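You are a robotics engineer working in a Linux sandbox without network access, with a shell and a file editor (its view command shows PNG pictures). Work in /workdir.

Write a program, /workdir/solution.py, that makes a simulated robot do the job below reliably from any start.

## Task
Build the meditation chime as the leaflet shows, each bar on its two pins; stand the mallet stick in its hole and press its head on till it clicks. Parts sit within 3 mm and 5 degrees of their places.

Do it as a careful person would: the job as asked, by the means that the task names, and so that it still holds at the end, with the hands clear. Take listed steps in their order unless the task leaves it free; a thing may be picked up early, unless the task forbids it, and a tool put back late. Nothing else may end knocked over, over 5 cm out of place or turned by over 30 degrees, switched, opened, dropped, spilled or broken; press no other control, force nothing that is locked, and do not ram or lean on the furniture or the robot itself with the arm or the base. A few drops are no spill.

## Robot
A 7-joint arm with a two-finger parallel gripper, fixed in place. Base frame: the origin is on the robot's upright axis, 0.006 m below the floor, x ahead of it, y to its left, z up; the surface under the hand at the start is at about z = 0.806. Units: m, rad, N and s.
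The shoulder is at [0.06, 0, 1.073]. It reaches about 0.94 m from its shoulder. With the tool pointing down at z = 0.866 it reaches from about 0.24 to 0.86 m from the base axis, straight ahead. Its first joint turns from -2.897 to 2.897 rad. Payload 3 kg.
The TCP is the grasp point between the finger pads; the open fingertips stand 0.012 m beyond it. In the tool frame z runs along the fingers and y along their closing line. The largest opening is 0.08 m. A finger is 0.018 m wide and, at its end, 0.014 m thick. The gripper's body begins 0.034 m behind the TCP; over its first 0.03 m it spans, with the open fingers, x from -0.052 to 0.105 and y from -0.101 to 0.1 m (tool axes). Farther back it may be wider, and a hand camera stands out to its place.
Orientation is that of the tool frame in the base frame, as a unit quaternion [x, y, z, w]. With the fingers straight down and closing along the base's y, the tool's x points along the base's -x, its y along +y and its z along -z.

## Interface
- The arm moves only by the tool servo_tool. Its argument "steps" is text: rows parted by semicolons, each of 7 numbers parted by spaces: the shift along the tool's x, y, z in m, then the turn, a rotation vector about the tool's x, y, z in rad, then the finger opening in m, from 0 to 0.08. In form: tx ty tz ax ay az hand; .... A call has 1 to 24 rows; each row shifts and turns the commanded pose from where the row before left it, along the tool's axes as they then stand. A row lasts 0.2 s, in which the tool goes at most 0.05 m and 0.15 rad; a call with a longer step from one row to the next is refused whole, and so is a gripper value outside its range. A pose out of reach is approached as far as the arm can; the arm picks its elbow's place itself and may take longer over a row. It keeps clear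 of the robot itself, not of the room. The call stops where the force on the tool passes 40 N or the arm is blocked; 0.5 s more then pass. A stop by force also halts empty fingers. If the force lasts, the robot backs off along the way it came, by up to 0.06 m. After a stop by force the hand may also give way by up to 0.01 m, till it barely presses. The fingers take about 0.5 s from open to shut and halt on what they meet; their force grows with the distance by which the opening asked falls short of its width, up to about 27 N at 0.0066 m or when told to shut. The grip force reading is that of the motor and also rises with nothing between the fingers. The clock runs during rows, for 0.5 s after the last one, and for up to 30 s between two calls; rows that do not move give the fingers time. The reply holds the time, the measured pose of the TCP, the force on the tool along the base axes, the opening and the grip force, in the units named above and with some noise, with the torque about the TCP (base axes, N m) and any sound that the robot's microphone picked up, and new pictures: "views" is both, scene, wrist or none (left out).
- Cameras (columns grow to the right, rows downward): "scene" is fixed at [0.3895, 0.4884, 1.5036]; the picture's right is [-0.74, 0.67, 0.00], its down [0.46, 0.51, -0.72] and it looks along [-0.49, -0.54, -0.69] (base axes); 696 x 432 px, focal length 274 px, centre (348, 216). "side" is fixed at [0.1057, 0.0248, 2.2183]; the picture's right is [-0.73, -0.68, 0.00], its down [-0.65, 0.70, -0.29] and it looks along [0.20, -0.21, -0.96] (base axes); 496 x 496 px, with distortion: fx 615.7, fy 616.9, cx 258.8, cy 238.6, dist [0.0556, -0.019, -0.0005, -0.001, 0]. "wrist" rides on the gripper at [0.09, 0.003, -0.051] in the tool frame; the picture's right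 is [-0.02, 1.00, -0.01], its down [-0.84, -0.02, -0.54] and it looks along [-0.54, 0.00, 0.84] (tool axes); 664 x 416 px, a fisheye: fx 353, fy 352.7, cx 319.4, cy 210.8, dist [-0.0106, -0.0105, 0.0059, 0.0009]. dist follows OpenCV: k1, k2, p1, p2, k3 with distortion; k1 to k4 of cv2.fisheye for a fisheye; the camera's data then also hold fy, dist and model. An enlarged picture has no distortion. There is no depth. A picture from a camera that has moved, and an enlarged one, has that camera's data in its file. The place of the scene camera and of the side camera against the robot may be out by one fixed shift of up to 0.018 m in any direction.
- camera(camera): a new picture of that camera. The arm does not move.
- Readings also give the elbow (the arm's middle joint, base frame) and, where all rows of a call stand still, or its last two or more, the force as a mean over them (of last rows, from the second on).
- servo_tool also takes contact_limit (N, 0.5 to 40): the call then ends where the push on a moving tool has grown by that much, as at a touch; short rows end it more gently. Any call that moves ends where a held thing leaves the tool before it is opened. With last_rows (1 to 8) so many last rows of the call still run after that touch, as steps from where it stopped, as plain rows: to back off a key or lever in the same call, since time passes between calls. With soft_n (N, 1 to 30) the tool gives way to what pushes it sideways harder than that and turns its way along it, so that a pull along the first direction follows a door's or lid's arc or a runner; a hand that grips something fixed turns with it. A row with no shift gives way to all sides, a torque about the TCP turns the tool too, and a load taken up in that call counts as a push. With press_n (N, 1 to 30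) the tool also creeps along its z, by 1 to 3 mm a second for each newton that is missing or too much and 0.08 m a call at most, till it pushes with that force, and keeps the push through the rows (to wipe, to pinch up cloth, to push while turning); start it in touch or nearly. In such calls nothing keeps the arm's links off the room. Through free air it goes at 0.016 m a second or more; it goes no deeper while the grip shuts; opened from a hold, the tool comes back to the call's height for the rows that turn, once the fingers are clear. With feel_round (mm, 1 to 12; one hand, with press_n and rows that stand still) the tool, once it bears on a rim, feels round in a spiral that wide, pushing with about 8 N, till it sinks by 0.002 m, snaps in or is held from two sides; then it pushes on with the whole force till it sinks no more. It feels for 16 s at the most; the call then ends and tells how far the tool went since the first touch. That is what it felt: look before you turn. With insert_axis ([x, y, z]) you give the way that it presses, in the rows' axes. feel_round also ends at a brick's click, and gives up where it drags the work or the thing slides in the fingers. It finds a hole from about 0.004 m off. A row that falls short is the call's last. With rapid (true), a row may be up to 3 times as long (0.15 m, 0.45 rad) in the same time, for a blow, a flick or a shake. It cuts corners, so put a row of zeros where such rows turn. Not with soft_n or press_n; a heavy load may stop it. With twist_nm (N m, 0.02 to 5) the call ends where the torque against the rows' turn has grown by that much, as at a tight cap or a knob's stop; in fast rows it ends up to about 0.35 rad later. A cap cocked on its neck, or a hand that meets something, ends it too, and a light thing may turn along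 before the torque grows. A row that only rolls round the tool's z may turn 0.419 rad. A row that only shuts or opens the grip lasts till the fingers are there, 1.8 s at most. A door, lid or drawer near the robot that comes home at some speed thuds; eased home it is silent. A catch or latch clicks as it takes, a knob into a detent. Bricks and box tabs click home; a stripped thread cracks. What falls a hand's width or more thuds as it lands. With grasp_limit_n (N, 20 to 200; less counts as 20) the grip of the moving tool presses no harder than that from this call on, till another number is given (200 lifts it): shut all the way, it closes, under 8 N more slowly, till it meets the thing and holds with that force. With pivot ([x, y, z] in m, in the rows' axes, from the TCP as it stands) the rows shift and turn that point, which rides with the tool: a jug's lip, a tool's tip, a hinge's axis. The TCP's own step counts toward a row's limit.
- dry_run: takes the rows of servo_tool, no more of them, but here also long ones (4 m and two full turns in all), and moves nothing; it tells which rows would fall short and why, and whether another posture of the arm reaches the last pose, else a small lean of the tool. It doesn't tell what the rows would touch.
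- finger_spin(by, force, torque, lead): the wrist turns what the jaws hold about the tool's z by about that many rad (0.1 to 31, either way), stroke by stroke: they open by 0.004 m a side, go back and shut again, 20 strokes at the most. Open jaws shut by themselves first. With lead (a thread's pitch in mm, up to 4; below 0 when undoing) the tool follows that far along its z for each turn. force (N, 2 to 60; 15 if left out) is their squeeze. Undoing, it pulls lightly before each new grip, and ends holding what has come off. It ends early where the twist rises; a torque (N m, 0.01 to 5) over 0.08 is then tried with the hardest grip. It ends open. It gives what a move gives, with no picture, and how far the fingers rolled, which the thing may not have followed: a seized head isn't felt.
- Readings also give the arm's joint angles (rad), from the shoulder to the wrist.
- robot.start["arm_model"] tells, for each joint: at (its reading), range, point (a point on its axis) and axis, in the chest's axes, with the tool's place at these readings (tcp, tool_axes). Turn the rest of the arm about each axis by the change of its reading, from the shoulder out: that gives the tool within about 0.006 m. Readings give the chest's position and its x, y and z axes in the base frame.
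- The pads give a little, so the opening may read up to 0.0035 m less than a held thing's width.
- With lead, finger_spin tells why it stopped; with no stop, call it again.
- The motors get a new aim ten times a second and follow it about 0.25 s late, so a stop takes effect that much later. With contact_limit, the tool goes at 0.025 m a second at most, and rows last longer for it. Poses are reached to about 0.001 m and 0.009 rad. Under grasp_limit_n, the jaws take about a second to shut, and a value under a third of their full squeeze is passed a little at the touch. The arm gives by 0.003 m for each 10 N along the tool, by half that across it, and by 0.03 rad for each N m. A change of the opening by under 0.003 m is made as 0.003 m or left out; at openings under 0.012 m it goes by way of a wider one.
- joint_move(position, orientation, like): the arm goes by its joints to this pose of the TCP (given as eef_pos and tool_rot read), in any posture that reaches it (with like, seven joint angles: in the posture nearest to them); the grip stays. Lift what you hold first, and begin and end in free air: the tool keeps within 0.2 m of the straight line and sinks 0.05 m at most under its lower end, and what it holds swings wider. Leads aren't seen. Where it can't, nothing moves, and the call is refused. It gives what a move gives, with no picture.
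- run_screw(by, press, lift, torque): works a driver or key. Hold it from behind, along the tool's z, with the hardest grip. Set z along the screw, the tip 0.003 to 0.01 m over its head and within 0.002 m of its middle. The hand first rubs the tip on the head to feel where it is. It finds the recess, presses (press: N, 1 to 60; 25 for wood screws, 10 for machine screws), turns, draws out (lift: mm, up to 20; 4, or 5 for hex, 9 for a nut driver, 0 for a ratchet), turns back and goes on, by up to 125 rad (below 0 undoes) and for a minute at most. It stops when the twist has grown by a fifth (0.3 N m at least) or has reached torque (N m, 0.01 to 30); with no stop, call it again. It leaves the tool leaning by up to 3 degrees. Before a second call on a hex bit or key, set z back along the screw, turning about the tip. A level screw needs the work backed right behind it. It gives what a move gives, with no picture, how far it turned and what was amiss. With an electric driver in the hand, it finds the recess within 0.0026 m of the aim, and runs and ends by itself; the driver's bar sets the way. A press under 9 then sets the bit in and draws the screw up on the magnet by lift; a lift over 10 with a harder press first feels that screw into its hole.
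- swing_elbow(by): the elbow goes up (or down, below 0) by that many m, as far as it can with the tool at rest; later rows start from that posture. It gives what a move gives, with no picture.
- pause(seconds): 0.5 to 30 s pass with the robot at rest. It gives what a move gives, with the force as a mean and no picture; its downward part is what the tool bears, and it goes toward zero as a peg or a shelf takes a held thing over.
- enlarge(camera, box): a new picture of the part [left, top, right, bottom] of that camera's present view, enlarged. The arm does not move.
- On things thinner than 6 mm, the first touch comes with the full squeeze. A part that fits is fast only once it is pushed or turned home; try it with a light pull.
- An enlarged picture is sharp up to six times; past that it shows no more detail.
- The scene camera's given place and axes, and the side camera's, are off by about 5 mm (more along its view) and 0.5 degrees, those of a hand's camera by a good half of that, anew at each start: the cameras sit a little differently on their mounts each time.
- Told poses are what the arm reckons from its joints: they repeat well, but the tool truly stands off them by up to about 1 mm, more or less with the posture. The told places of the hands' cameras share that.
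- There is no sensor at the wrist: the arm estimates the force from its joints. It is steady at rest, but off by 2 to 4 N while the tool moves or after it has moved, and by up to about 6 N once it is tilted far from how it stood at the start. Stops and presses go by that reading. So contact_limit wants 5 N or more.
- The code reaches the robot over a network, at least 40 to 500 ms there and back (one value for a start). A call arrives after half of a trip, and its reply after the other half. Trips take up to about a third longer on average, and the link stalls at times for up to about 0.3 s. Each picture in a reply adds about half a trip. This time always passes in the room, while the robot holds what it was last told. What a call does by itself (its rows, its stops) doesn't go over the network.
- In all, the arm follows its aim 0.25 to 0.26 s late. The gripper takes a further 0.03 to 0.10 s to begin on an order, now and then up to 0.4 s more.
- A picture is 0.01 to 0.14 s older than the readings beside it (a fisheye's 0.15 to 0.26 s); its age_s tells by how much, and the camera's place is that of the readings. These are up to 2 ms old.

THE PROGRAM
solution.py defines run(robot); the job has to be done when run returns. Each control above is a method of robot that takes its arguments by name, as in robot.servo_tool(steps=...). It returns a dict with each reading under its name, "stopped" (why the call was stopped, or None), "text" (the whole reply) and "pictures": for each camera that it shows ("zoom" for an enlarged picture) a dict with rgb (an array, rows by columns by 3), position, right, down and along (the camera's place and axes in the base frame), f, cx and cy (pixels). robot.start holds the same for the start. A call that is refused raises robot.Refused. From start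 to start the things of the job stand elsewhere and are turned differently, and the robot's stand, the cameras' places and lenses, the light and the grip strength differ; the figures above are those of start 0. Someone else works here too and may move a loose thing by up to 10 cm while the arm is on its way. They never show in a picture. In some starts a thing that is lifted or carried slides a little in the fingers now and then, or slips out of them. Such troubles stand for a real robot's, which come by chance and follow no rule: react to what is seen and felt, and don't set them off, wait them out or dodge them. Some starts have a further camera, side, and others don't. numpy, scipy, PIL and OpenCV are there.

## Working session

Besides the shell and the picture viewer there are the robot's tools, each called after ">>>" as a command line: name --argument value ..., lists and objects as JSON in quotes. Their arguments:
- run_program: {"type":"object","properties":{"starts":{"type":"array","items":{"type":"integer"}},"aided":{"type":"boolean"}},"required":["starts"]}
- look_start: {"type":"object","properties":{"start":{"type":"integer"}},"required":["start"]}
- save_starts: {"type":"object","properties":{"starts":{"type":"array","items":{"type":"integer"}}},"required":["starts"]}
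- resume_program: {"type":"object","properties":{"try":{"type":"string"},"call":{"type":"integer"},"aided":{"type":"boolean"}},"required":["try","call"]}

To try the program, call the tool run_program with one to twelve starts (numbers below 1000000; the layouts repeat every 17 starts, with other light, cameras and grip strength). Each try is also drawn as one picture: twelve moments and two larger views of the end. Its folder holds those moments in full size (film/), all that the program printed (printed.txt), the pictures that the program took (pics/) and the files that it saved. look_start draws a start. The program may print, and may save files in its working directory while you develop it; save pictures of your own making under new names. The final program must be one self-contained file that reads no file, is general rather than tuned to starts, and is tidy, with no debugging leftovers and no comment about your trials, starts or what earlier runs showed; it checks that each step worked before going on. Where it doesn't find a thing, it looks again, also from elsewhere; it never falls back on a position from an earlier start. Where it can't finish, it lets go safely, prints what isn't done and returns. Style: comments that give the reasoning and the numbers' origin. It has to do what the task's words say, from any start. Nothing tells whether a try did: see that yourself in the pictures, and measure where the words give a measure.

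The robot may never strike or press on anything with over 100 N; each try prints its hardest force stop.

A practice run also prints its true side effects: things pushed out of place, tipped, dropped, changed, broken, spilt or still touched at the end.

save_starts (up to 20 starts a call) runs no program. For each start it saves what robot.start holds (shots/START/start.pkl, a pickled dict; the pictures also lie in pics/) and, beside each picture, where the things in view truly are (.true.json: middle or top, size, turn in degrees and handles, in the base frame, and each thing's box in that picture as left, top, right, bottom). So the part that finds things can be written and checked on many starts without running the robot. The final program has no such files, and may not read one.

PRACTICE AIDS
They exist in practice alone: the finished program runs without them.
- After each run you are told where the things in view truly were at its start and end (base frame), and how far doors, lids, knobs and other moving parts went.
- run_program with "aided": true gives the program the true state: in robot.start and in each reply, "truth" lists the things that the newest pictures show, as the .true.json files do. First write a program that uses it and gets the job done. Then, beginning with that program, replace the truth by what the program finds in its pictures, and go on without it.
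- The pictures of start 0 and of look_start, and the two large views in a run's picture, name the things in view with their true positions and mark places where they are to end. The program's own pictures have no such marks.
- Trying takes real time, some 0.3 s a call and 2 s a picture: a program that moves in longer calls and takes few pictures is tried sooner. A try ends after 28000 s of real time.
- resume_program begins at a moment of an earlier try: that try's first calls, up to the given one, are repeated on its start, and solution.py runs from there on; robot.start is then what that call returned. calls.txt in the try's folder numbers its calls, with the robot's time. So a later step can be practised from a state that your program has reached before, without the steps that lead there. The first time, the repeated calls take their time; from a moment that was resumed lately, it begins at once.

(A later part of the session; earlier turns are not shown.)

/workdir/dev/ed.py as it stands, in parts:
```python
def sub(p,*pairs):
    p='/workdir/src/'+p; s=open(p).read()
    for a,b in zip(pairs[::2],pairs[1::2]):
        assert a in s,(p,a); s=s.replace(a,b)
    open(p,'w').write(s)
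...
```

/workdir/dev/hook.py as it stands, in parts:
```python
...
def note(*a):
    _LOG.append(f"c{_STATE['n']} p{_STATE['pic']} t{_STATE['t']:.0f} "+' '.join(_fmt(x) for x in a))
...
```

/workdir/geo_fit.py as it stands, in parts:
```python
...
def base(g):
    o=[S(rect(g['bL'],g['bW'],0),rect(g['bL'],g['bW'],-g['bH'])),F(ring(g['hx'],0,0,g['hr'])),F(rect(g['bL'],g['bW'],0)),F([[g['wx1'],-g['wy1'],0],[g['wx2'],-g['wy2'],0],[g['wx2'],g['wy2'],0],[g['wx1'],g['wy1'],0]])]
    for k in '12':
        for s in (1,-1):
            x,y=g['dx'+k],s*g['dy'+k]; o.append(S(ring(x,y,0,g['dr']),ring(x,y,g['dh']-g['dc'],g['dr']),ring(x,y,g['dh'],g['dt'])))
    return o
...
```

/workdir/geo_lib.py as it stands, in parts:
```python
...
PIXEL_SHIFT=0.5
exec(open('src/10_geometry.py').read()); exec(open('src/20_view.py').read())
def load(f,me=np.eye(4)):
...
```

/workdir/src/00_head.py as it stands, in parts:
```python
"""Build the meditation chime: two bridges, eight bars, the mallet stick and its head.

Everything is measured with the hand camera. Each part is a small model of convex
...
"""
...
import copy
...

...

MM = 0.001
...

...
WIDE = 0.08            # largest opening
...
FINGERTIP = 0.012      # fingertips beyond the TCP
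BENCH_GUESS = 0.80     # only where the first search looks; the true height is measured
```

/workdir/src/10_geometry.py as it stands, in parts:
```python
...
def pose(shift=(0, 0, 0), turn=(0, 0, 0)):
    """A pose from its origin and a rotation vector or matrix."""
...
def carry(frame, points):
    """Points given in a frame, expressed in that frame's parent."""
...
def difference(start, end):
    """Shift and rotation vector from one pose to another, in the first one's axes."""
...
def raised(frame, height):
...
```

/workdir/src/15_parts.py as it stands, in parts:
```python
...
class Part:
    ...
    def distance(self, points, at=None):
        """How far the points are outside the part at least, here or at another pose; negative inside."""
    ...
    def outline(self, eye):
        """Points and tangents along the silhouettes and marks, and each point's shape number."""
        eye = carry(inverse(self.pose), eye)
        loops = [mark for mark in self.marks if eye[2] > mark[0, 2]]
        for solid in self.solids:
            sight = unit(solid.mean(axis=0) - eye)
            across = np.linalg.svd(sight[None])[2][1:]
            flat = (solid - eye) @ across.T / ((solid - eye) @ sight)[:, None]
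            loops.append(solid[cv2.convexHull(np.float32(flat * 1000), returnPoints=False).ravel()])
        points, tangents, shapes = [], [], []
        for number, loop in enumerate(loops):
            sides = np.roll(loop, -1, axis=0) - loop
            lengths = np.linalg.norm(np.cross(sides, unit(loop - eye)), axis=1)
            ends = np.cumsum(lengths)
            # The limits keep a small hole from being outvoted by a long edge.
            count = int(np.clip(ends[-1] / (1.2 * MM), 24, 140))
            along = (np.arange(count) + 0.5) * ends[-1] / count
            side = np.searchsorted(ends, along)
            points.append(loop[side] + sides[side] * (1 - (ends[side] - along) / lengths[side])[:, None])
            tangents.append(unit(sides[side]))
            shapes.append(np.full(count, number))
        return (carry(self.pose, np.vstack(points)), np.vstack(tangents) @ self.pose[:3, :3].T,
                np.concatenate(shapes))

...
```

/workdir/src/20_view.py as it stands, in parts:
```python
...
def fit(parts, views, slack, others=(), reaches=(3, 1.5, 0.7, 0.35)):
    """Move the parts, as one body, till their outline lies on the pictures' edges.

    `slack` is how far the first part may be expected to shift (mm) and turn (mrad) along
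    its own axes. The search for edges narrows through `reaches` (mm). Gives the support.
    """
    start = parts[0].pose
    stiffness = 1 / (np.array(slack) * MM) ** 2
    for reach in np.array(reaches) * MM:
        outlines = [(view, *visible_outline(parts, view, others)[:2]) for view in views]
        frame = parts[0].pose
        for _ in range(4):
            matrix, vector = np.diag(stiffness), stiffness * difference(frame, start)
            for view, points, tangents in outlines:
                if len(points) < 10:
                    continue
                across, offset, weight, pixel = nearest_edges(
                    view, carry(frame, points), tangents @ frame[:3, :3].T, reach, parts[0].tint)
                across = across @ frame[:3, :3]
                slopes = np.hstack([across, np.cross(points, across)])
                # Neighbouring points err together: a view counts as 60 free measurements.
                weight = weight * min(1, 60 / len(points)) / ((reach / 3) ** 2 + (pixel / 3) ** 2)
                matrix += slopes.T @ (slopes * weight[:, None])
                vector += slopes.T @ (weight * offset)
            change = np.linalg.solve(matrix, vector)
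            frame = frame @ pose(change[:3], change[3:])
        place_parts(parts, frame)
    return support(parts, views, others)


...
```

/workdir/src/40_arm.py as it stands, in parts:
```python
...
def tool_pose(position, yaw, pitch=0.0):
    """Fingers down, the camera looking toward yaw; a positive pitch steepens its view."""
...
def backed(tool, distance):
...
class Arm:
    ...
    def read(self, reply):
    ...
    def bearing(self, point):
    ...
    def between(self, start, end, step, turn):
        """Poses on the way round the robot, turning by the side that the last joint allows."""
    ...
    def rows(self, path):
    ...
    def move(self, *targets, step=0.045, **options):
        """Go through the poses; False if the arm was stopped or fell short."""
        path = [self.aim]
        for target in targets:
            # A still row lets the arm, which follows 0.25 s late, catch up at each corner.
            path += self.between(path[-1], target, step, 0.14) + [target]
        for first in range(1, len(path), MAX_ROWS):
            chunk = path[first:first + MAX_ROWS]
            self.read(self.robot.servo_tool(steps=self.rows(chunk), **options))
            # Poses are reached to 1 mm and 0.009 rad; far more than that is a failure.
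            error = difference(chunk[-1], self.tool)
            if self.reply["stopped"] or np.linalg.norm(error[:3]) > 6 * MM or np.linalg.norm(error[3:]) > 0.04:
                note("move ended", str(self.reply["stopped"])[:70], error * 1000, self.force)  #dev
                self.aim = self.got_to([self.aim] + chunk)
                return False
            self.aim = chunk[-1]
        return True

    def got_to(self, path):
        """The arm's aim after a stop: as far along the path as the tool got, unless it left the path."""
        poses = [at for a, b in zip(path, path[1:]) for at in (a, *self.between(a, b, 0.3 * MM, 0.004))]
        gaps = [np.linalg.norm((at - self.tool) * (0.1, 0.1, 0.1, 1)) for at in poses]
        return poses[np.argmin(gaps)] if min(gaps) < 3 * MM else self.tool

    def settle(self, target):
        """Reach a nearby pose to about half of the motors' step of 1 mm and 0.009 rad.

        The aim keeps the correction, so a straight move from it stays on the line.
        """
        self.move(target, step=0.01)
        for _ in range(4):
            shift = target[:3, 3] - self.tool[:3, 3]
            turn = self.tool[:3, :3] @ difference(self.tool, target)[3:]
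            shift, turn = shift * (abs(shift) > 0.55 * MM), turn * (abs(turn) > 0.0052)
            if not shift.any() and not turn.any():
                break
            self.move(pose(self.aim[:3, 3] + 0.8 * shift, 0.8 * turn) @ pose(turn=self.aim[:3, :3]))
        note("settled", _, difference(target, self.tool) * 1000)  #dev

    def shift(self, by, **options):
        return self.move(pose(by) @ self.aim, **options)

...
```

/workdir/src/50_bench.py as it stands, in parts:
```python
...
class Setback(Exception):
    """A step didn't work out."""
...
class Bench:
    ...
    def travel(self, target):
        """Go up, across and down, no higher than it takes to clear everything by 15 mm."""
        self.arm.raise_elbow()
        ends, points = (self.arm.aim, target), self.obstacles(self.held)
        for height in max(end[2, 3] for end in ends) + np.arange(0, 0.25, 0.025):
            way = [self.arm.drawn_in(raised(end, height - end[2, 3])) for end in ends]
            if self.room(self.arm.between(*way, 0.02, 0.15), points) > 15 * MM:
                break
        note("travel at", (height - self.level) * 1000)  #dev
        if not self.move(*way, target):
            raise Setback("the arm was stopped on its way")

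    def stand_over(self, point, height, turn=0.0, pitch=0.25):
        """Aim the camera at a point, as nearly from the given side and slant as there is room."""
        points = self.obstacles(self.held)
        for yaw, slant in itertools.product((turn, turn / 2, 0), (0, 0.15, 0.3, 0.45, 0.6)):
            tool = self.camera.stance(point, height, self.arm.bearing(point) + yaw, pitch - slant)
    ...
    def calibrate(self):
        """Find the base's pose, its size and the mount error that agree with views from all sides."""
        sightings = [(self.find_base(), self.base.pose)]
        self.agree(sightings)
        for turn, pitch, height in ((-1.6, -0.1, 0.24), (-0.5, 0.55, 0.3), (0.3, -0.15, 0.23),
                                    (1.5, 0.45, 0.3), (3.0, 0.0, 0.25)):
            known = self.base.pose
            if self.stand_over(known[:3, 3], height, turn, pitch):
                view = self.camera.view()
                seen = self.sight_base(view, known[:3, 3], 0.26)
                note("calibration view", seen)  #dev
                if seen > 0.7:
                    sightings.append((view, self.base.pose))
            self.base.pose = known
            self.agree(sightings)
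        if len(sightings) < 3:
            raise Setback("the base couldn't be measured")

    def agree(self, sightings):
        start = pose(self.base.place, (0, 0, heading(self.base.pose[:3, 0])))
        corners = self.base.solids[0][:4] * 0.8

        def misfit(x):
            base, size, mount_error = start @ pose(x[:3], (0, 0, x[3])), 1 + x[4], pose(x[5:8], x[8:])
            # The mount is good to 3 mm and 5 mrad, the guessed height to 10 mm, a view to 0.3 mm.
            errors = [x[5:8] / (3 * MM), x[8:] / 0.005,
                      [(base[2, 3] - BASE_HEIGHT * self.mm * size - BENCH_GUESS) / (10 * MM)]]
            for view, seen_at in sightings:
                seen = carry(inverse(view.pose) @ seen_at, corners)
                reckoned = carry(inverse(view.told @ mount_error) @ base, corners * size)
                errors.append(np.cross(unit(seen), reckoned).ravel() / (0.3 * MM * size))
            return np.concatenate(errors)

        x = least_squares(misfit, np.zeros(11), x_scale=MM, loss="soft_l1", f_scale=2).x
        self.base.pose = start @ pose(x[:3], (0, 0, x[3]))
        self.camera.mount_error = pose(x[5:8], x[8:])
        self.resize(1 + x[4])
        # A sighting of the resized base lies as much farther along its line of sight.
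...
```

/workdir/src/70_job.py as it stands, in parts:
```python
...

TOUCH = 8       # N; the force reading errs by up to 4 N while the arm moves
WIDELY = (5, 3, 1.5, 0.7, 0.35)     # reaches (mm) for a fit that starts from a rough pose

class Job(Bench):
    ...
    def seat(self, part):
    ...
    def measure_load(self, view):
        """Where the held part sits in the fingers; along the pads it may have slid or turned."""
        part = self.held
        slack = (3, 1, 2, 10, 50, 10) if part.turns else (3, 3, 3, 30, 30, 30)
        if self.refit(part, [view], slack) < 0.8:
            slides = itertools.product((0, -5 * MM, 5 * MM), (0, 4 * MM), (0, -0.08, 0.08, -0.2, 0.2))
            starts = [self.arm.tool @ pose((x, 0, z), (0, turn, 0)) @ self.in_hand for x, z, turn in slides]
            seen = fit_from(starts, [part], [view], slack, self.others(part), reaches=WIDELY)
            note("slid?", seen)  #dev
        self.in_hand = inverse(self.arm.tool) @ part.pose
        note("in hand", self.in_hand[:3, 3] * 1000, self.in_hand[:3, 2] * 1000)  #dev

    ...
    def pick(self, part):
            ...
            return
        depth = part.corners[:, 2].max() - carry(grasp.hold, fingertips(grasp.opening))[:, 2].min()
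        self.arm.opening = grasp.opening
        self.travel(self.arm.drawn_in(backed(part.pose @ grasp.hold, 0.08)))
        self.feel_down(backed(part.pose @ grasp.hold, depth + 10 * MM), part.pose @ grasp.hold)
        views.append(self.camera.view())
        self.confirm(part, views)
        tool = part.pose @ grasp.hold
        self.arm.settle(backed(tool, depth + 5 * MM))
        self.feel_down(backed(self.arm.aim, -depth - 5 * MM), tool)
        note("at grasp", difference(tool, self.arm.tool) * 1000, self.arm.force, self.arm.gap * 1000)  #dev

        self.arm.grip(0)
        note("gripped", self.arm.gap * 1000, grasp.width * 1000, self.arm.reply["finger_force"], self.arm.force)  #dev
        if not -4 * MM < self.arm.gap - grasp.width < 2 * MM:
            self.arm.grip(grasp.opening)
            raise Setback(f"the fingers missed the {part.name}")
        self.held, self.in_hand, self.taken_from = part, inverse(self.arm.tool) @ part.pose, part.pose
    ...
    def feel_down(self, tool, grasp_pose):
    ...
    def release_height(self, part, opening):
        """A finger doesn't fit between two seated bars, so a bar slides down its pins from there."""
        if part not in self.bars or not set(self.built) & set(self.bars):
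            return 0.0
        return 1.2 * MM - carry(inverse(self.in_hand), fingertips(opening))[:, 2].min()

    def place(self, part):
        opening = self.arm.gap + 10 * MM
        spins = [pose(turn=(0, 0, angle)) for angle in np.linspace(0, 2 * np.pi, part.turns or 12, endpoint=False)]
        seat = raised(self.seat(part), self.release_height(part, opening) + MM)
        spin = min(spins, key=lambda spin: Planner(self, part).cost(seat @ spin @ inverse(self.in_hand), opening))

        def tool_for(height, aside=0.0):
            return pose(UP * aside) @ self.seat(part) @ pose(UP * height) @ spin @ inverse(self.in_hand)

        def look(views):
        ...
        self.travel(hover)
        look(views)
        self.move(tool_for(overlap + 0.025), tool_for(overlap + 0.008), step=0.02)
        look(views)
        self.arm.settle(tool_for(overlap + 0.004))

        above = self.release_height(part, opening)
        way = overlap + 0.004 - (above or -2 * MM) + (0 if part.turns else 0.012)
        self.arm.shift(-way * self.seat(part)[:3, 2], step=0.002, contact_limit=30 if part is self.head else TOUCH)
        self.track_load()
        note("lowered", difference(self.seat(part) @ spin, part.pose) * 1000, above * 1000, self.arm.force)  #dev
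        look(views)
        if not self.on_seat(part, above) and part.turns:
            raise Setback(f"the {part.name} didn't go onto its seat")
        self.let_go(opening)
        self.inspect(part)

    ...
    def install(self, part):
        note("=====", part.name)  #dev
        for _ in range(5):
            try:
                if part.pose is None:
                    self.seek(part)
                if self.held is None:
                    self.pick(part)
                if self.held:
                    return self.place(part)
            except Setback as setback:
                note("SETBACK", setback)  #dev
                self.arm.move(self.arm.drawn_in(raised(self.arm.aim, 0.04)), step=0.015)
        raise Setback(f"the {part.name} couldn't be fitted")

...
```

View /workdir/v/a.png

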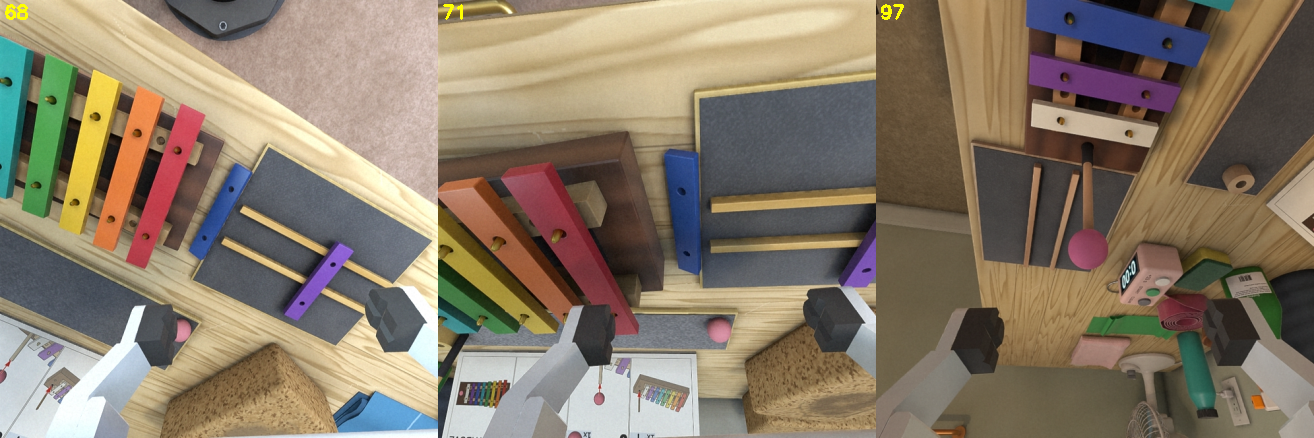

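```bash
cd /workdir
python3 - <<'E'
exec(open('/workdir/dev/ed.py').read())
between('40_arm.py','            # Poses are reached to 1 mm','                self.aim = self.got_to','''            if self.reply["stopped"] or "out of reach" in self.reply["text"]:
                note("move ended", str(self.reply["stopped"])[:70], difference(chunk[-1], self.tool) * 1000, self.force)  #dev
''')
sub('40_arm.py','''        poses = [at for a, b''','''        if "is now the measured one" in self.reply["text"]:
            return self.tool
        poses = [at for a, b''')
between('40_arm.py','    def settle(','    def shift(','''    def is_off_aim(self):
        """Poses are reached to 1 mm and 0.009 rad; beyond that the reckoned aim has drifted."""
        error = difference(self.aim, self.tool)
        return np.linalg.norm(error[:3]) > 1.8 * MM or np.linalg.norm(error[3:]) > 0.012

    def settle(self, target):
        """Reach a nearby pose to about half of the motors' step; False if something is in the way.

        The aim keeps the correction, so a straight move from it stays on the line.
        """
        aim = target
        for _ in range(5):
            if not self.move(aim, step=0.005, contact_limit=TOUCH):
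                return False
            shift = target[:3, 3] - self.tool[:3, 3]
            turn = self.tool[:3, :3] @ difference(self.tool, target)[3:]
            shift, turn = shift * (abs(shift) > 0.55 * MM), turn * (abs(turn) > 0.0052)
            if not shift.any() and not turn.any():
                break
            aim = pose(self.aim[:3, 3] + np.clip(0.8 * shift, -MM, MM), 0.8 * turn) @ pose(turn=self.aim[:3, :3])
        note("settled", _, difference(target, self.tool) * 1000)  #dev
        return True

    def press(self, force, seconds=1.0, **options):
        """Push along the tool's z, or along insert_axis; the aim creeps on with it."""
        before = self.tool
        self.read(self.robot.servo_tool(steps=self.rows([self.aim] * round(seconds / 0.2)), press_n=force, **options))
        self.aim = pose((self.tool - before)[:3, 3]) @ self.aim

''')
sub('00_head.py','BENCH_GUESS =','TOUCH = 8              # N that count as a touch; the force reading errs by up to 4 N\nBENCH_GUESS =')
sub('70_job.py','TOUCH = 8       # N; the force reading errs by up to 4 N while the arm moves\n','',
'''        self.arm.settle(backed(tool, depth + 5 * MM))
        self.feel_down(''','''        if not self.arm.settle(backed(tool, depth + 5 * MM)):
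            raise Setback("something is in the hand's way")
        self.feel_down(''',
'return 1.2 * MM - carry','return 2 * MM - carry','opening = self.arm.gap + 10 * MM','opening = self.arm.gap + (5 if part.turns else 16) * MM',
'else (3, 3, 3, 30, 30, 30)','else (1, 1, 3, 40, 40, 1)',
'''        self.arm.shift(-way * self.seat(part)[:3, 2], step=0.002, contact_limit=30 if part is self.head else TOUCH)
''','''        self.arm.shift(-way * self.seat(part)[:3, 2], step=0.002, contact_limit=TOUCH)
        if part is self.head:
            note("head touch", difference(self.seat(part) @ spin, self.arm.tool @ self.in_hand) * 1000, self.arm.force)  #dev
            for force in (12, 20, 30):
                if "heard" in self.arm.reply:
                    break
                self.arm.press(force, 2, insert_axis=list(-self.in_hand[:3, 2]))
                note("head press", force, difference(self.seat(part) @ spin, self.arm.tool @ self.in_hand) * 1000, self.arm.force)  #dev
''')
sub('50_bench.py','''            raise Setback("the arm was stopped on its way")
''','''            raise Setback("the arm was stopped on its way")
        if self.arm.is_off_aim():
            note("off aim", difference(self.arm.aim, self.arm.tool) * 1000)  #dev
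            self.arm.aim = self.arm.tool
            self.move(target)
''','''            raise Setback("the base couldn't be measured")
''','''            raise Setback("the base couldn't be measured")
        self.touch_base()

    def touch_base(self):
        """The views tell least how far up the fingers the camera sits; a touch on the base tells that."""
        spot = carry(self.base.pose, (0, 40 * self.mm, 0))
        touch = backed(tool_pose(spot, self.arm.bearing(spot)), FINGERTIP)
        self.arm.opening = 0
        self.travel(raised(touch, 0.015))
        if not self.move(raised(touch, -6 * MM), step=0.002, contact_limit=TOUCH):
            note("touch base", (self.arm.tool - touch)[:3, 3] * 1000, self.arm.force)  #dev
            self.arm.press(5, 1.6)
            error = np.clip(self.arm.tool[2, 3] - touch[2, 3], -3 * MM, 3 * MM)
            note("touch base", error * 1000, self.arm.force)  #dev
            camera = self.camera
            camera.mount_error = pose(-error * camera.mount[2, :3]) @ camera.mount_error
            self.base.pose, self.level = raised(self.base.pose, error), self.level + error
        self.move(raised(touch, 0.03))
        note("after press", difference(self.arm.aim, self.arm.tool) * 1000)  #dev
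        self.arm.opening = WIDE
''')
# swell parameter
sub('15_parts.py','''            across = np.linalg.svd(sight[None])[2][1:]
''','''            across = np.linalg.svd(sight[None])[2][1]
            across = np.array([across, np.cross(sight, across)])
''')
sub('20_view.py','''    stiffness = 1 / (np.array(slack) * MM) ** 2
''','''    # A shaded round thing looks a little thinner or fatter, so its width mustn't set its distance.
    stiffness = 1 / (np.r_[slack, 0.01 if parts[0].turns else 0.2] * MM) ** 2
''','stiffness * difference(frame, start)','stiffness * np.r_[difference(frame, start), 0]',
'np.hstack([across, np.cross(points, across)])','np.column_stack([across, np.cross(points, across), np.ones(len(points))])','pose(change[:3], change[3:])','pose(change[:3], change[3:6])')
sub('70_job.py','for _ in range(5):\n            try','for _ in range(4):\n            try')
E
./build.sh
```

```text
1413 solution.py
```

>>> run_program --starts '[0,1,2,3,5,6,9,12]' --aided true

```text
start 0: the program ran to its end; ended at 554 s after 297 calls; force stops 0; side effects: none; picture: runs/010_start0/film.png
truly, at the start (base frame, m): chime base middle [0.324, -0.213, 0.829], turned -134.0 degrees; pin bridge middle [0.457, -0.353, 0.829], turned 43.0 degrees; pin bridge middle [0.477, -0.394, 0.829], turned 46.0 degrees; chime bar middle [0.121, -0.442, 0.828], turned 53.0 degrees; chime bar middle [0.618, 0.123, 0.828], turned -133.0 degrees; chime bar middle [0.562, 0.009, 0.828], turned 41.0 degrees; chime bar middle [0.186, -0.41, 0.828], turned 75.0 degrees; chime bar middle [0.039, -0.541, 0.828], turned -141.0 degrees; chime bar middle [0.097, -0.491, 0.828], turned -136.0 degrees; chime bar middle [0.588, 0.029, 0.828], turned -141.0 degrees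; chime bar middle [0.513, -0.062, 0.828], turned 54.0 degrees; mallet stick middle [0.355, -0.484, 0.885], turned -35.0 degrees; mallet head middle [0.636, -0.144, 0.817], turned -89.0 degrees; bar board middle [0.111, -0.473, 0.815], turned -130.0 degrees; add key middle [0.247, -0.614, 0.864], slid to -0.0 (shut 0.0, open 0.002); start key middle [0.221, -0.645, 0.864], slid to -0.0 (shut 0.0, open 0.002)
truly, at the end (base frame, m): chime base middle [0.324, -0.213, 0.829], turned -134.0 degrees; pin bridge middle [0.308, -0.181, 0.857], turned 49.0 degrees; pin bridge middle [0.357, -0.228, 0.857], turned 43.0 degrees; chime bar middle [0.413, -0.123, 0.864], turned 46.0 degrees; chime bar middle [0.39, -0.147, 0.864], turned -134.0 degrees; chime bar middle [0.367, -0.169, 0.864], turned 46.0 degrees; chime bar middle [0.343, -0.193, 0.864], turned -134.0 degrees; chime bar middle [0.321, -0.217, 0.864], turned -134.0 degrees; chime bar middle [0.299, -0.241, 0.864], turned -134.0 degrees; chime bar middle [0.588, 0.029, 0.828], turned -141.0 degrees; chime bar middle [0.513, -0.062, 0.828], turned 54.0 degrees; mallet stick middle [0.355, -0.484, 0.885], turned -35.0 degrees; mallet head middle [0.636, -0.144, 0.817], turned -89.0 degrees; bridge board middle [0.48, -0.365, 0.819], turned -136.0 degrees; middle bench drawer middle [0.418, -0.292, 0.674], slid to 0.0 (shut 0.0, open 0.36); bar board middle [0.111, -0.473, 0.815], turned -130.0 degrees
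truly, parts that move: add key slides from 0 (shut) to 2 (open) mm: -0 at the start, -0 to -0 on the way, -0 at the end; start key slides from 0 (shut) to 2 (open) mm: -0 at the start, -0 to -0 on the way, -0 at the end; middle bench drawer slides from 0 (shut) to 360 (open) mm: 0 at the start, 0 to 0 on the way, 0 at the end; clear key slides from 0 (shut) to 2 (open) mm: -0 at the start, -0 to -0 on the way, -0 at the end
in install
    raise Setback(f"the {part.name} couldn't be fitted")
<run_path>.Setback: the blue bar couldn't be fitted

start 1: the program ran to its end; ended at 724 s after 429 calls; force stops 0; side effects: ch stick on the floor; picture: runs/010_start1/film.png
truly, at the start (base frame, m): chime base middle [0.387, 0.442, 0.829], turned -43.0 degrees; pin bridge middle [0.525, 0.58, 0.829], turned 130.0 degrees; pin bridge middle [0.556, 0.604, 0.829], turned -52.0 degrees; chime bar middle [0.077, 0.726, 0.825], turned -50.0 degrees; chime bar middle [0.631, 0.212, 0.825], turned 126.0 degrees; chime bar middle [0.176, 0.612, 0.825], turned -42.0 degrees; chime bar middle [0.684, 0.139, 0.825], turned 132.0 degrees; chime bar middle [0.59, 0.305, 0.825], turned 114.0 degrees; chime bar middle [0.127, 0.66, 0.825], turned -58.0 degrees; chime bar middle [0.232, 0.598, 0.825], turned 141.0 degrees; chime bar middle [0.668, 0.191, 0.825], turned 122.0 degrees; mallet stick middle [0.663, 0.461, 0.89], turned -82.0 degrees; mallet head middle [0.363, 0.721, 0.824], turned 47.0 degrees; bar board middle [0.149, 0.658, 0.812], turned -44.0 degrees
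truly, at the end (base frame, m): chime base middle [0.387, 0.442, 0.829], turned -43.0 degrees; pin bridge middle [0.351, 0.425, 0.86], turned 140.0 degrees; pin bridge middle [0.403, 0.479, 0.86], turned -46.0 degrees; chime bar middle [0.286, 0.538, 0.867], turned -43.0 degrees; chime bar middle [0.311, 0.513, 0.867], turned 137.0 degrees; chime bar middle [0.338, 0.488, 0.867], turned -43.0 degrees; chime bar middle [0.364, 0.464, 0.867], turned 137.0 degrees; chime bar middle [0.39, 0.439, 0.867], turned 137.0 degrees; chime bar middle [0.416, 0.415, 0.867], turned -43.0 degrees; chime bar middle [0.442, 0.392, 0.867], turned 137.0 degrees; chime bar middle [0.467, 0.366, 0.867], turned 137.0 degrees; mallet stick middle [0.36, 0.182, 0.008], turned -41.0 degrees; mallet head middle [0.363, 0.721, 0.824], turned 47.0 degrees; bar board middle [0.149, 0.658, 0.812], turned -44.0 degrees; yoga block middle [0.298, 0.903, 0.879], turned 63.0 degrees; bridge board middle [0.53, 0.596, 0.818], turned -45.0 degrees
truly, parts that move: middle bench drawer slides from 0 (shut) to 360 (open) mm: 0 at the start, 0 to 0 on the way, 0 at the end; add key slides from 0 (shut) to 2 (open) mm: -0 at the start, -0 to -0 on the way, -0 at the end; start key slides from 0 (shut) to 2 (open) mm: -0 at the start, -0 to -0 on the way, -0 at the end; clear key slides from 0 (shut) to 2 (open) mm: -0 at the start, -0 to -0 on the way, -0 at the end
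9, in install
    raise Setback(f"the {part.name} couldn't be fitted")
<run_path>.Setback: the stick couldn't be fitted

start 2: the program ran to its end; ended at 505 s after 340 calls; force stops 0; side effects: none; picture: runs/010_start2/film.png
truly, at the start (base frame, m): chime base middle [0.355, 0.349, 0.833], turned -4.0 degrees; pin bridge middle [0.327, 0.547, 0.833], turned -7.0 degrees; pin bridge middle [0.313, 0.598, 0.833], turned 1.0 degrees; chime bar middle [0.63, 0.344, 0.83], turned -22.0 degrees; chime bar middle [0.07, 0.375, 0.83], turned -13.0 degrees; chime bar middle [0.126, 0.398, 0.83], turned -5.0 degrees; chime bar middle [0.785, 0.328, 0.83], turned 4.0 degrees; chime bar middle [-0.072, 0.362, 0.83], turned 6.0 degrees; chime bar middle [-0.011, 0.362, 0.83], turned 18.0 degrees; chime bar middle [0.716, 0.353, 0.83], turned -172.0 degrees; chime bar middle [0.583, 0.355, 0.83], turned 147.0 degrees; mallet stick middle [0.522, 0.565, 0.89], turned -68.0 degrees; mallet head middle [0.055, 0.651, 0.82], turned -43.0 degrees; bridge board middle [0.324, 0.566, 0.822], turned -2.0 degrees; bar board middle [0.675, 0.342, 0.817], turned 0.0 degrees
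truly, at the end (base frame, m): chime base middle [0.355, 0.349, 0.833], turned -4.0 degrees; pin bridge middle [0.339, 0.315, 0.862], turned -1.0 degrees; pin bridge middle [0.344, 0.385, 0.862], turned -7.0 degrees; chime bar middle [0.224, 0.359, 0.869], turned -4.0 degrees; chime bar middle [0.257, 0.356, 0.869], turned -4.0 degrees; chime bar middle [0.291, 0.353, 0.869], turned -4.0 degrees; chime bar middle [0.324, 0.351, 0.869], turned -4.0 degrees; chime bar middle [0.36, 0.348, 0.869], turned -4.0 degrees; chime bar middle [0.393, 0.346, 0.869], turned -4.0 degrees; chime bar middle [0.425, 0.344, 0.869], turned 176.0 degrees; chime bar middle [0.46, 0.342, 0.869], turned 176.0 degrees; mallet stick middle [0.498, 0.339, 0.893], turned -69.0 degrees; mallet head middle [0.498, 0.339, 0.969], turned -109.0 degrees; bar board middle [0.675, 0.342, 0.817], turned 0.0 degrees; add key middle [0.71, 0.524, 0.867], slid to -0.0 (shut 0.0, open 0.002); start key middle [0.75, 0.522, 0.867], slid to -0.0 (shut 0.0, open 0.002)
truly, parts that move: add key slides from 0 (shut) to 2 (open) mm: -0 at the start, -0 to -0 on the way, -0 at the end; middle bench drawer slides from 0 (shut) to 360 (open) mm: 0 at the start, 0 to 0 on the way, 0 at the end; start key slides from 0 (shut) to 2 (open) mm: -0 at the start, -0 to -0 on the way, -0 at the end; clear key slides from 0 (shut) to 2 (open) mm: -0 at the start, -0 to -0 on the way, -0 at the end; mat spray trigger turns from 0 (shut) to 20 (open) degrees: -0 at the start, -0 to -0 on the way, -0 at the end

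start 3: the program ran to its end; ended at 730 s after 465 calls; force stops 0; side effects: none; picture: runs/010_start3/film.png
truly, at the start (base frame, m): chime base middle [0.338, 0.478, 0.815], turned -50.0 degrees; pin bridge middle [0.466, 0.57, 0.815], turned -50.0 degrees; pin bridge middle [0.485, 0.666, 0.815], turned 136.0 degrees; chime bar middle [0.138, 0.69, 0.812], turned 127.0 degrees; chime bar middle [0.535, 0.237, 0.812], turned 147.0 degrees; chime bar middle [0.616, 0.13, 0.812], turned -55.0 degrees; chime bar middle [0.017, 0.753, 0.812], turned 146.0 degrees; chime bar middle [0.145, 0.65, 0.812], turned 131.0 degrees; chime bar middle [0.578, 0.179, 0.812], turned 124.0 degrees; chime bar middle [0.478, 0.245, 0.812], turned 132.0 degrees; chime bar middle [0.088, 0.729, 0.812], turned -30.0 degrees; mallet stick middle [0.581, 0.476, 0.872], turned 121.0 degrees; mallet head middle [0.462, 0.491, 0.803], turned -71.0 degrees; bar board middle [0.091, 0.711, 0.8], turned -41.0 degrees
truly, at the end (base frame, m): chime base middle [0.338, 0.478, 0.815], turned -50.0 degrees; pin bridge middle [0.303, 0.465, 0.844], turned -46.0 degrees; pin bridge middle [0.356, 0.51, 0.844], turned 127.0 degrees; chime bar middle [0.253, 0.575, 0.85], turned 130.0 degrees; chime bar middle [0.276, 0.55, 0.85], turned 131.0 degrees; chime bar middle [0.297, 0.526, 0.85], turned -50.0 degrees; chime bar middle [0.318, 0.5, 0.85], turned 131.0 degrees; chime bar middle [0.34, 0.474, 0.85], turned 131.0 degrees; chime bar middle [0.362, 0.45, 0.85], turned 131.0 degrees; chime bar middle [0.383, 0.424, 0.85], turned 131.0 degrees; chime bar middle [0.404, 0.399, 0.85], turned -49.0 degrees; mallet stick middle [0.484, 0.42, 0.826], turned 142.0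 degrees; mallet head middle [0.462, 0.491, 0.803], turned -71.0 degrees; bar board middle [0.091, 0.711, 0.8], turned -41.0 degrees; yoga block middle [0.261, 0.913, 0.829], turned 83.0 degrees; bridge board middle [0.47, 0.611, 0.805], turned -50.0 degrees
truly, parts that move: middle bench drawer slides from 0 (shut) to 360 (open) mm: 0 at the start, 0 to 0 on the way, 0 at the end; add key slides from 0 (shut) to 2 (open) mm: -0 at the start, -0 to -0 on the way, -0 at the end; start key slides from 0 (shut) to 2 (open) mm: -0 at the start, -0 to -0 on the way, -0 at the end; mat spray trigger turns from 0 (shut) to 20 (open) degrees: -0 at the start, -0 to -0 on the way, -0 at the end; clear key slides from 0 (shut) to 2 (open) mm: -0 at the start, -0 to -0 on the way, -0 at the end
9, in install
    raise Setback(f"the {part.name} couldn't be fitted")
<run_path>.Setback: the stick couldn't be fitted

start 5: the program ran to its end; ended at 642 s after 356 calls; force stops 0; side effects: none; picture: runs/010_start5/film.png
truly, at the start (base frame, m): chime base middle [0.411, 0.385, 0.82], turned -45.0 degrees; pin bridge middle [0.518, 0.459, 0.821], turned 131.0 degrees; pin bridge middle [0.554, 0.522, 0.821], turned 130.0 degrees; chime bar middle [0.169, 0.593, 0.816], turned 132.0 degrees; chime bar middle [0.08, 0.692, 0.816], turned 136.0 degrees; chime bar middle [0.595, 0.173, 0.816], turned 134.0 degrees; chime bar middle [0.678, 0.061, 0.816], turned -47.0 degrees; chime bar middle [0.554, 0.212, 0.816], turned 151.0 degrees; chime bar middle [0.64, 0.124, 0.816], turned 145.0 degrees; chime bar middle [0.206, 0.543, 0.816], turned 131.0 degrees; chime bar middle [0.147, 0.655, 0.816], turned -65.0 degrees; mallet stick middle [0.637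, 0.351, 0.879], turned 18.0 degrees; mallet head middle [0.427, 0.801, 0.808], turned 95.0 degrees; bar board middle [0.155, 0.621, 0.804], turned -49.0 degrees
truly, at the end (base frame, m): chime base middle [0.411, 0.385, 0.82], turned -45.0 degrees; pin bridge middle [0.377, 0.369, 0.85], turned 139.0 degrees; pin bridge middle [0.427, 0.42, 0.85], turned 132.0 degrees; chime bar middle [0.316, 0.479, 0.857], turned 135.0 degrees; chime bar middle [0.341, 0.454, 0.857], turned 135.0 degrees; chime bar middle [0.366, 0.43, 0.857], turned 135.0 degrees; chime bar middle [0.389, 0.407, 0.857], turned -45.0 degrees; chime bar middle [0.414, 0.383, 0.857], turned 135.0 degrees; chime bar middle [0.439, 0.358, 0.857], turned 135.0 degrees; chime bar middle [0.462, 0.334, 0.857], turned 136.0 degrees; chime bar middle [0.487, 0.31, 0.857], turned -45.0 degrees; mallet stick middle [0.515, 0.283, 0.882], turned 32.0 degrees; mallet head middle [0.427, 0.801, 0.808], turned 95.0 degrees; add key middle [0.756, 0.229, 0.855], slid to -0.0 (shut 0.0, open 0.002); bar board middle [0.616, 0.127, 0.804], turned -47.0 degrees; start key middle [0.783, 0.199, 0.855], slid to -0.0 (shut 0.0, open 0.002)
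truly, parts that move: middle bench drawer slides from 0 (shut) to 360 (open) mm: 0 at the start, 0 to 0 on the way, 0 at the end; add key slides from 0 (shut) to 2 (open) mm: -0 at the start, -0 to -0 on the way, -0 at the end; start key slides from 0 (shut) to 2 (open) mm: -0 at the start, -0 to -0 on the way, -0 at the end; clear key slides from 0 (shut) to 2 (open) mm: -0 at the start, -0 to -0 on the way, -0 at the end
59, in install
    raise Setback(f"the {part.name} couldn't be fitted")
<run_path>.Setback: the head couldn't be fitted

start 6: the program ran to its end; ended at 552 s after 364 calls; force stops 0; side effects: none; picture: runs/010_start6/film.png
truly, at the start (base frame, m): chime base middle [0.417, 0.451, 0.828], turned -54.0 degrees; pin bridge middle [0.544, 0.6, 0.828], turned 120.0 degrees; pin bridge middle [0.585, 0.627, 0.828], turned -55.0 degrees; chime bar middle [0.16, 0.661, 0.825], turned 120.0 degrees; chime bar middle [0.073, 0.753, 0.825], turned -44.0 degrees; chime bar middle [0.635, 0.25, 0.825], turned -19.0 degrees; chime bar middle [0.728, 0.167, 0.825], turned 145.0 degrees; chime bar middle [0.142, 0.69, 0.825], turned 119.0 degrees; chime bar middle [0.687, 0.199, 0.825], turned -54.0 degrees; chime bar middle [0.22, 0.605, 0.825], turned -40.0 degrees; chime bar middle [0.58, 0.275, 0.825], turned 139.0 degrees; mallet stick middle [0.661, 0.497, 0.885], turned -124.0 degrees; mallet head middle [0.425, 0.611, 0.816], turned 128.0 degrees; bar board middle [0.157, 0.683, 0.813], turned -42.0 degrees
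truly, at the end (base frame, m): chime base middle [0.417, 0.451, 0.828], turned -54.0 degrees; pin bridge middle [0.382, 0.442, 0.856], turned 129.0 degrees; pin bridge middle [0.438, 0.482, 0.856], turned -58.0 degrees; chime bar middle [0.343, 0.556, 0.863], turned 125.0 degrees; chime bar middle [0.362, 0.529, 0.863], turned -54.0 degrees; chime bar middle [0.381, 0.502, 0.863], turned -54.0 degrees; chime bar middle [0.4, 0.475, 0.863], turned 126.0 degrees; chime bar middle [0.419, 0.449, 0.863], turned 126.0 degrees; chime bar middle [0.439, 0.422, 0.863], turned -54.0 degrees; chime bar middle [0.458, 0.393, 0.863], turned -54.0 degrees; chime bar middle [0.477, 0.368, 0.863], turned 126.0 degrees; mallet stick middle [0.499, 0.337, 0.888], turned -118.0 degrees; mallet head middle [0.425, 0.611, 0.816], turned 128.0 degrees; bridge board middle [0.539, 0.621, 0.818], turned -45.0 degrees; middle bench drawer middle [0.437, 0.485, 0.672], slid to 0.0535 (shut 0.0, open 0.36); chime leaflet middle [0.683, 0.739, 0.937], turned -44.0 degrees
truly, parts that move: middle bench drawer slides from 0 (shut) to 360 (open) mm: 53.5 at the start, 53.5 to 53.5 on the way, 53.5 at the end; add key slides from 0 (shut) to 2 (open) mm: -0 at the start, -0 to -0 on the way, -0 at the end; start key slides from 0 (shut) to 2 (open) mm: -0 at the start, -0 to -0 on the way, -0 at the end; clear key slides from 0 (shut) to 2 (open) mm: -0 at the start, -0 to -0 on the way, -0 at the end
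59, in install
    raise Setback(f"the {part.name} couldn't be fitted")
<run_path>.Setback: the head couldn't be fitted

start 9: the program ran to its end; ended at 590 s after 354 calls; force stops 0; side effects: none; picture: runs/010_start9/film.png
truly, at the start (base frame, m): chime base middle [0.375, 0.104, 0.822], turned -93.0 degrees; pin bridge middle [0.597, 0.159, 0.823], turned 79.0 degrees; pin bridge middle [0.632, 0.138, 0.823], turned 79.0 degrees; chime bar middle [0.404, -0.2, 0.818], turned -83.0 degrees; chime bar middle [0.414, 0.4, 0.818], turned 85.0 degrees; chime bar middle [0.397, -0.159, 0.818], turned -92.0 degrees; chime bar middle [0.411, -0.321, 0.818], turned 101.0 degrees; chime bar middle [0.422, 0.502, 0.818], turned -102.0 degrees; chime bar middle [0.408, 0.321, 0.818], turned -108.0 degrees; chime bar middle [0.387, -0.267, 0.818], turned -101.0 degrees; chime bar middle [0.4, 0.456, 0.818], turned -80.0 degrees; mallet stick middle [0.618, -0.043, 0.879], turned 122.0 degrees; mallet head middle [0.538, 0.161, 0.81], turned -82.0 degrees; bridge board middle [0.621, 0.149, 0.812], turned -92.0 degrees; chime leaflet middle [0.804, 0.094, 0.931], turned -91.0 degrees; mat spray trigger middle [0.752, -0.229, 0.979], turned to -0.0 degrees (shut 0.0, open 20.0)
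truly, at the end (base frame, m): chime base middle [0.375, 0.104, 0.822], turned -93.0 degrees; pin bridge middle [0.342, 0.119, 0.851], turned 90.0 degrees; pin bridge middle [0.41, 0.115, 0.851], turned 83.0 degrees; chime bar middle [0.382, 0.232, 0.857], turned -93.0 degrees; chime bar middle [0.38, 0.199, 0.857], turned 87.0 degrees; chime bar middle [0.378, 0.167, 0.857], turned -93.0 degrees; chime bar middle [0.376, 0.134, 0.857], turned 87.0 degrees; chime bar middle [0.374, 0.101, 0.857], turned -93.0 degrees; chime bar middle [0.372, 0.068, 0.857], turned -93.0 degrees; chime bar middle [0.37, 0.035, 0.857], turned -93.0 degrees; chime bar middle [0.369, 0.003, 0.857], turned -93.0 degrees; mallet stick middle [0.367, -0.035, 0.881], turned 120.0 degrees; mallet head middle [0.367, -0.035, 0.955], turned -112.0 degrees; bar board middle [0.403, -0.237, 0.807], turned -92.0 degrees; add key middle [0.58, -0.265, 0.858], slid to -0.0 (shut 0.0, open 0.002); start key middle [0.58, -0.305, 0.858], slid to -0.0 (shut 0.0, open 0.002)
truly, parts that move: mat spray trigger turns from 0 (shut) to 20 (open) degrees: -0 at the start, -0 to -0 on the way, -0 at the end; middle bench drawer slides from 0 (shut) to 360 (open) mm: 0 at the start, 0 to 0 on the way, 0 at the end; add key slides from 0 (shut) to 2 (open) mm: -0 at the start, -0 to -0 on the way, -0 at the end; start key slides from 0 (shut) to 2 (open) mm: -0 at the start, -0 to -0 on the way, -0 at the end; clear key slides from 0 (shut) to 2 (open) mm: -0 at the start, -0 to -0 on the way, -0 at the end

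start 12: the program ran to its end; ended at 685 s after 439 calls; force stops 0; side effects: none; picture: runs/010_start12/film.png
truly, at the start (base frame, m): chime base middle [0.427, 0.402, 0.814], turned -33.0 degrees; pin bridge middle [0.555, 0.534, 0.815], turned 131.0 degrees; pin bridge middle [0.572, 0.576, 0.815], turned 127.0 degrees; chime bar middle [0.252, 0.56, 0.811], turned -47.0 degrees; chime bar middle [0.192, 0.595, 0.811], turned 146.0 degrees; chime bar middle [0.147, 0.683, 0.811], turned 141.0 degrees; chime bar middle [0.631, 0.156, 0.811], turned -69.0 degrees; chime bar middle [0.698, 0.068, 0.811], turned -55.0 degrees; chime bar middle [0.597, 0.21, 0.811], turned -38.0 degrees; chime bar middle [0.673, 0.133, 0.811], turned -68.0 degrees; chime bar middle [0.165, 0.638, 0.811], turned 132.0 degrees; mallet stick middle [0.698, 0.398, 0.871], turned 146.0 degrees; mallet head middle [0.562, 0.423, 0.802], turned -91.0 degrees; bar board middle [0.657, 0.133, 0.799], turned -55.0 degrees
truly, at the end (base frame, m): chime base middle [0.426, 0.403, 0.814], turned -33.0 degrees; pin bridge middle [0.397, 0.381, 0.843], turned 150.0 degrees; pin bridge middle [0.434, 0.438, 0.843], turned 143.0 degrees; chime bar middle [0.32, 0.473, 0.849], turned -33.0 degrees; chime bar middle [0.347, 0.455, 0.849], turned 147.0 degrees; chime bar middle [0.374, 0.437, 0.849], turned 147.0 degrees; chime bar middle [0.402, 0.419, 0.849], turned -33.0 degrees; chime bar middle [0.429, 0.401, 0.849], turned -33.0 degrees; chime bar middle [0.456, 0.382, 0.849], turned -33.0 degrees; chime bar middle [0.484, 0.364, 0.849], turned -33.0 degrees; chime bar middle [0.511, 0.346, 0.849], turned 147.0 degrees; mallet stick middle [0.578, 0.393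, 0.825], turned -48.0 degrees; mallet head middle [0.562, 0.423, 0.802], turned -91.0 degrees; bar board middle [0.185, 0.616, 0.799], turned -48.0 degrees; yoga block middle [0.322, 0.858, 0.828], turned -14.0 degrees; bridge board middle [0.573, 0.545, 0.804], turned -47.0 degrees
truly, parts that move: middle bench drawer slides from 0 (shut) to 360 (open) mm: 41.4 at the start, 41.4 to 41.4 on the way, 41.4 at the end; add key slides from 0 (shut) to 2 (open) mm: -0 at the start, -0 to -0 on the way, -0 at the end; start key slides from 0 (shut) to 2 (open) mm: -0 at the start, -0 to -0 on the way, -0 at the end; clear key slides from 0 (shut) to 2 (open) mm: -0 at the start, -0 to -0 on the way, -0 at the end; mat spray trigger turns from 0 (shut) to 20 (open) degrees: -0 at the start, -0 to -0 on the way, -0 at the end
9, in install
    raise Setback(f"the {part.name} couldn't be fitted")
<run_path>.Setback: the stick couldn't be fitted
```

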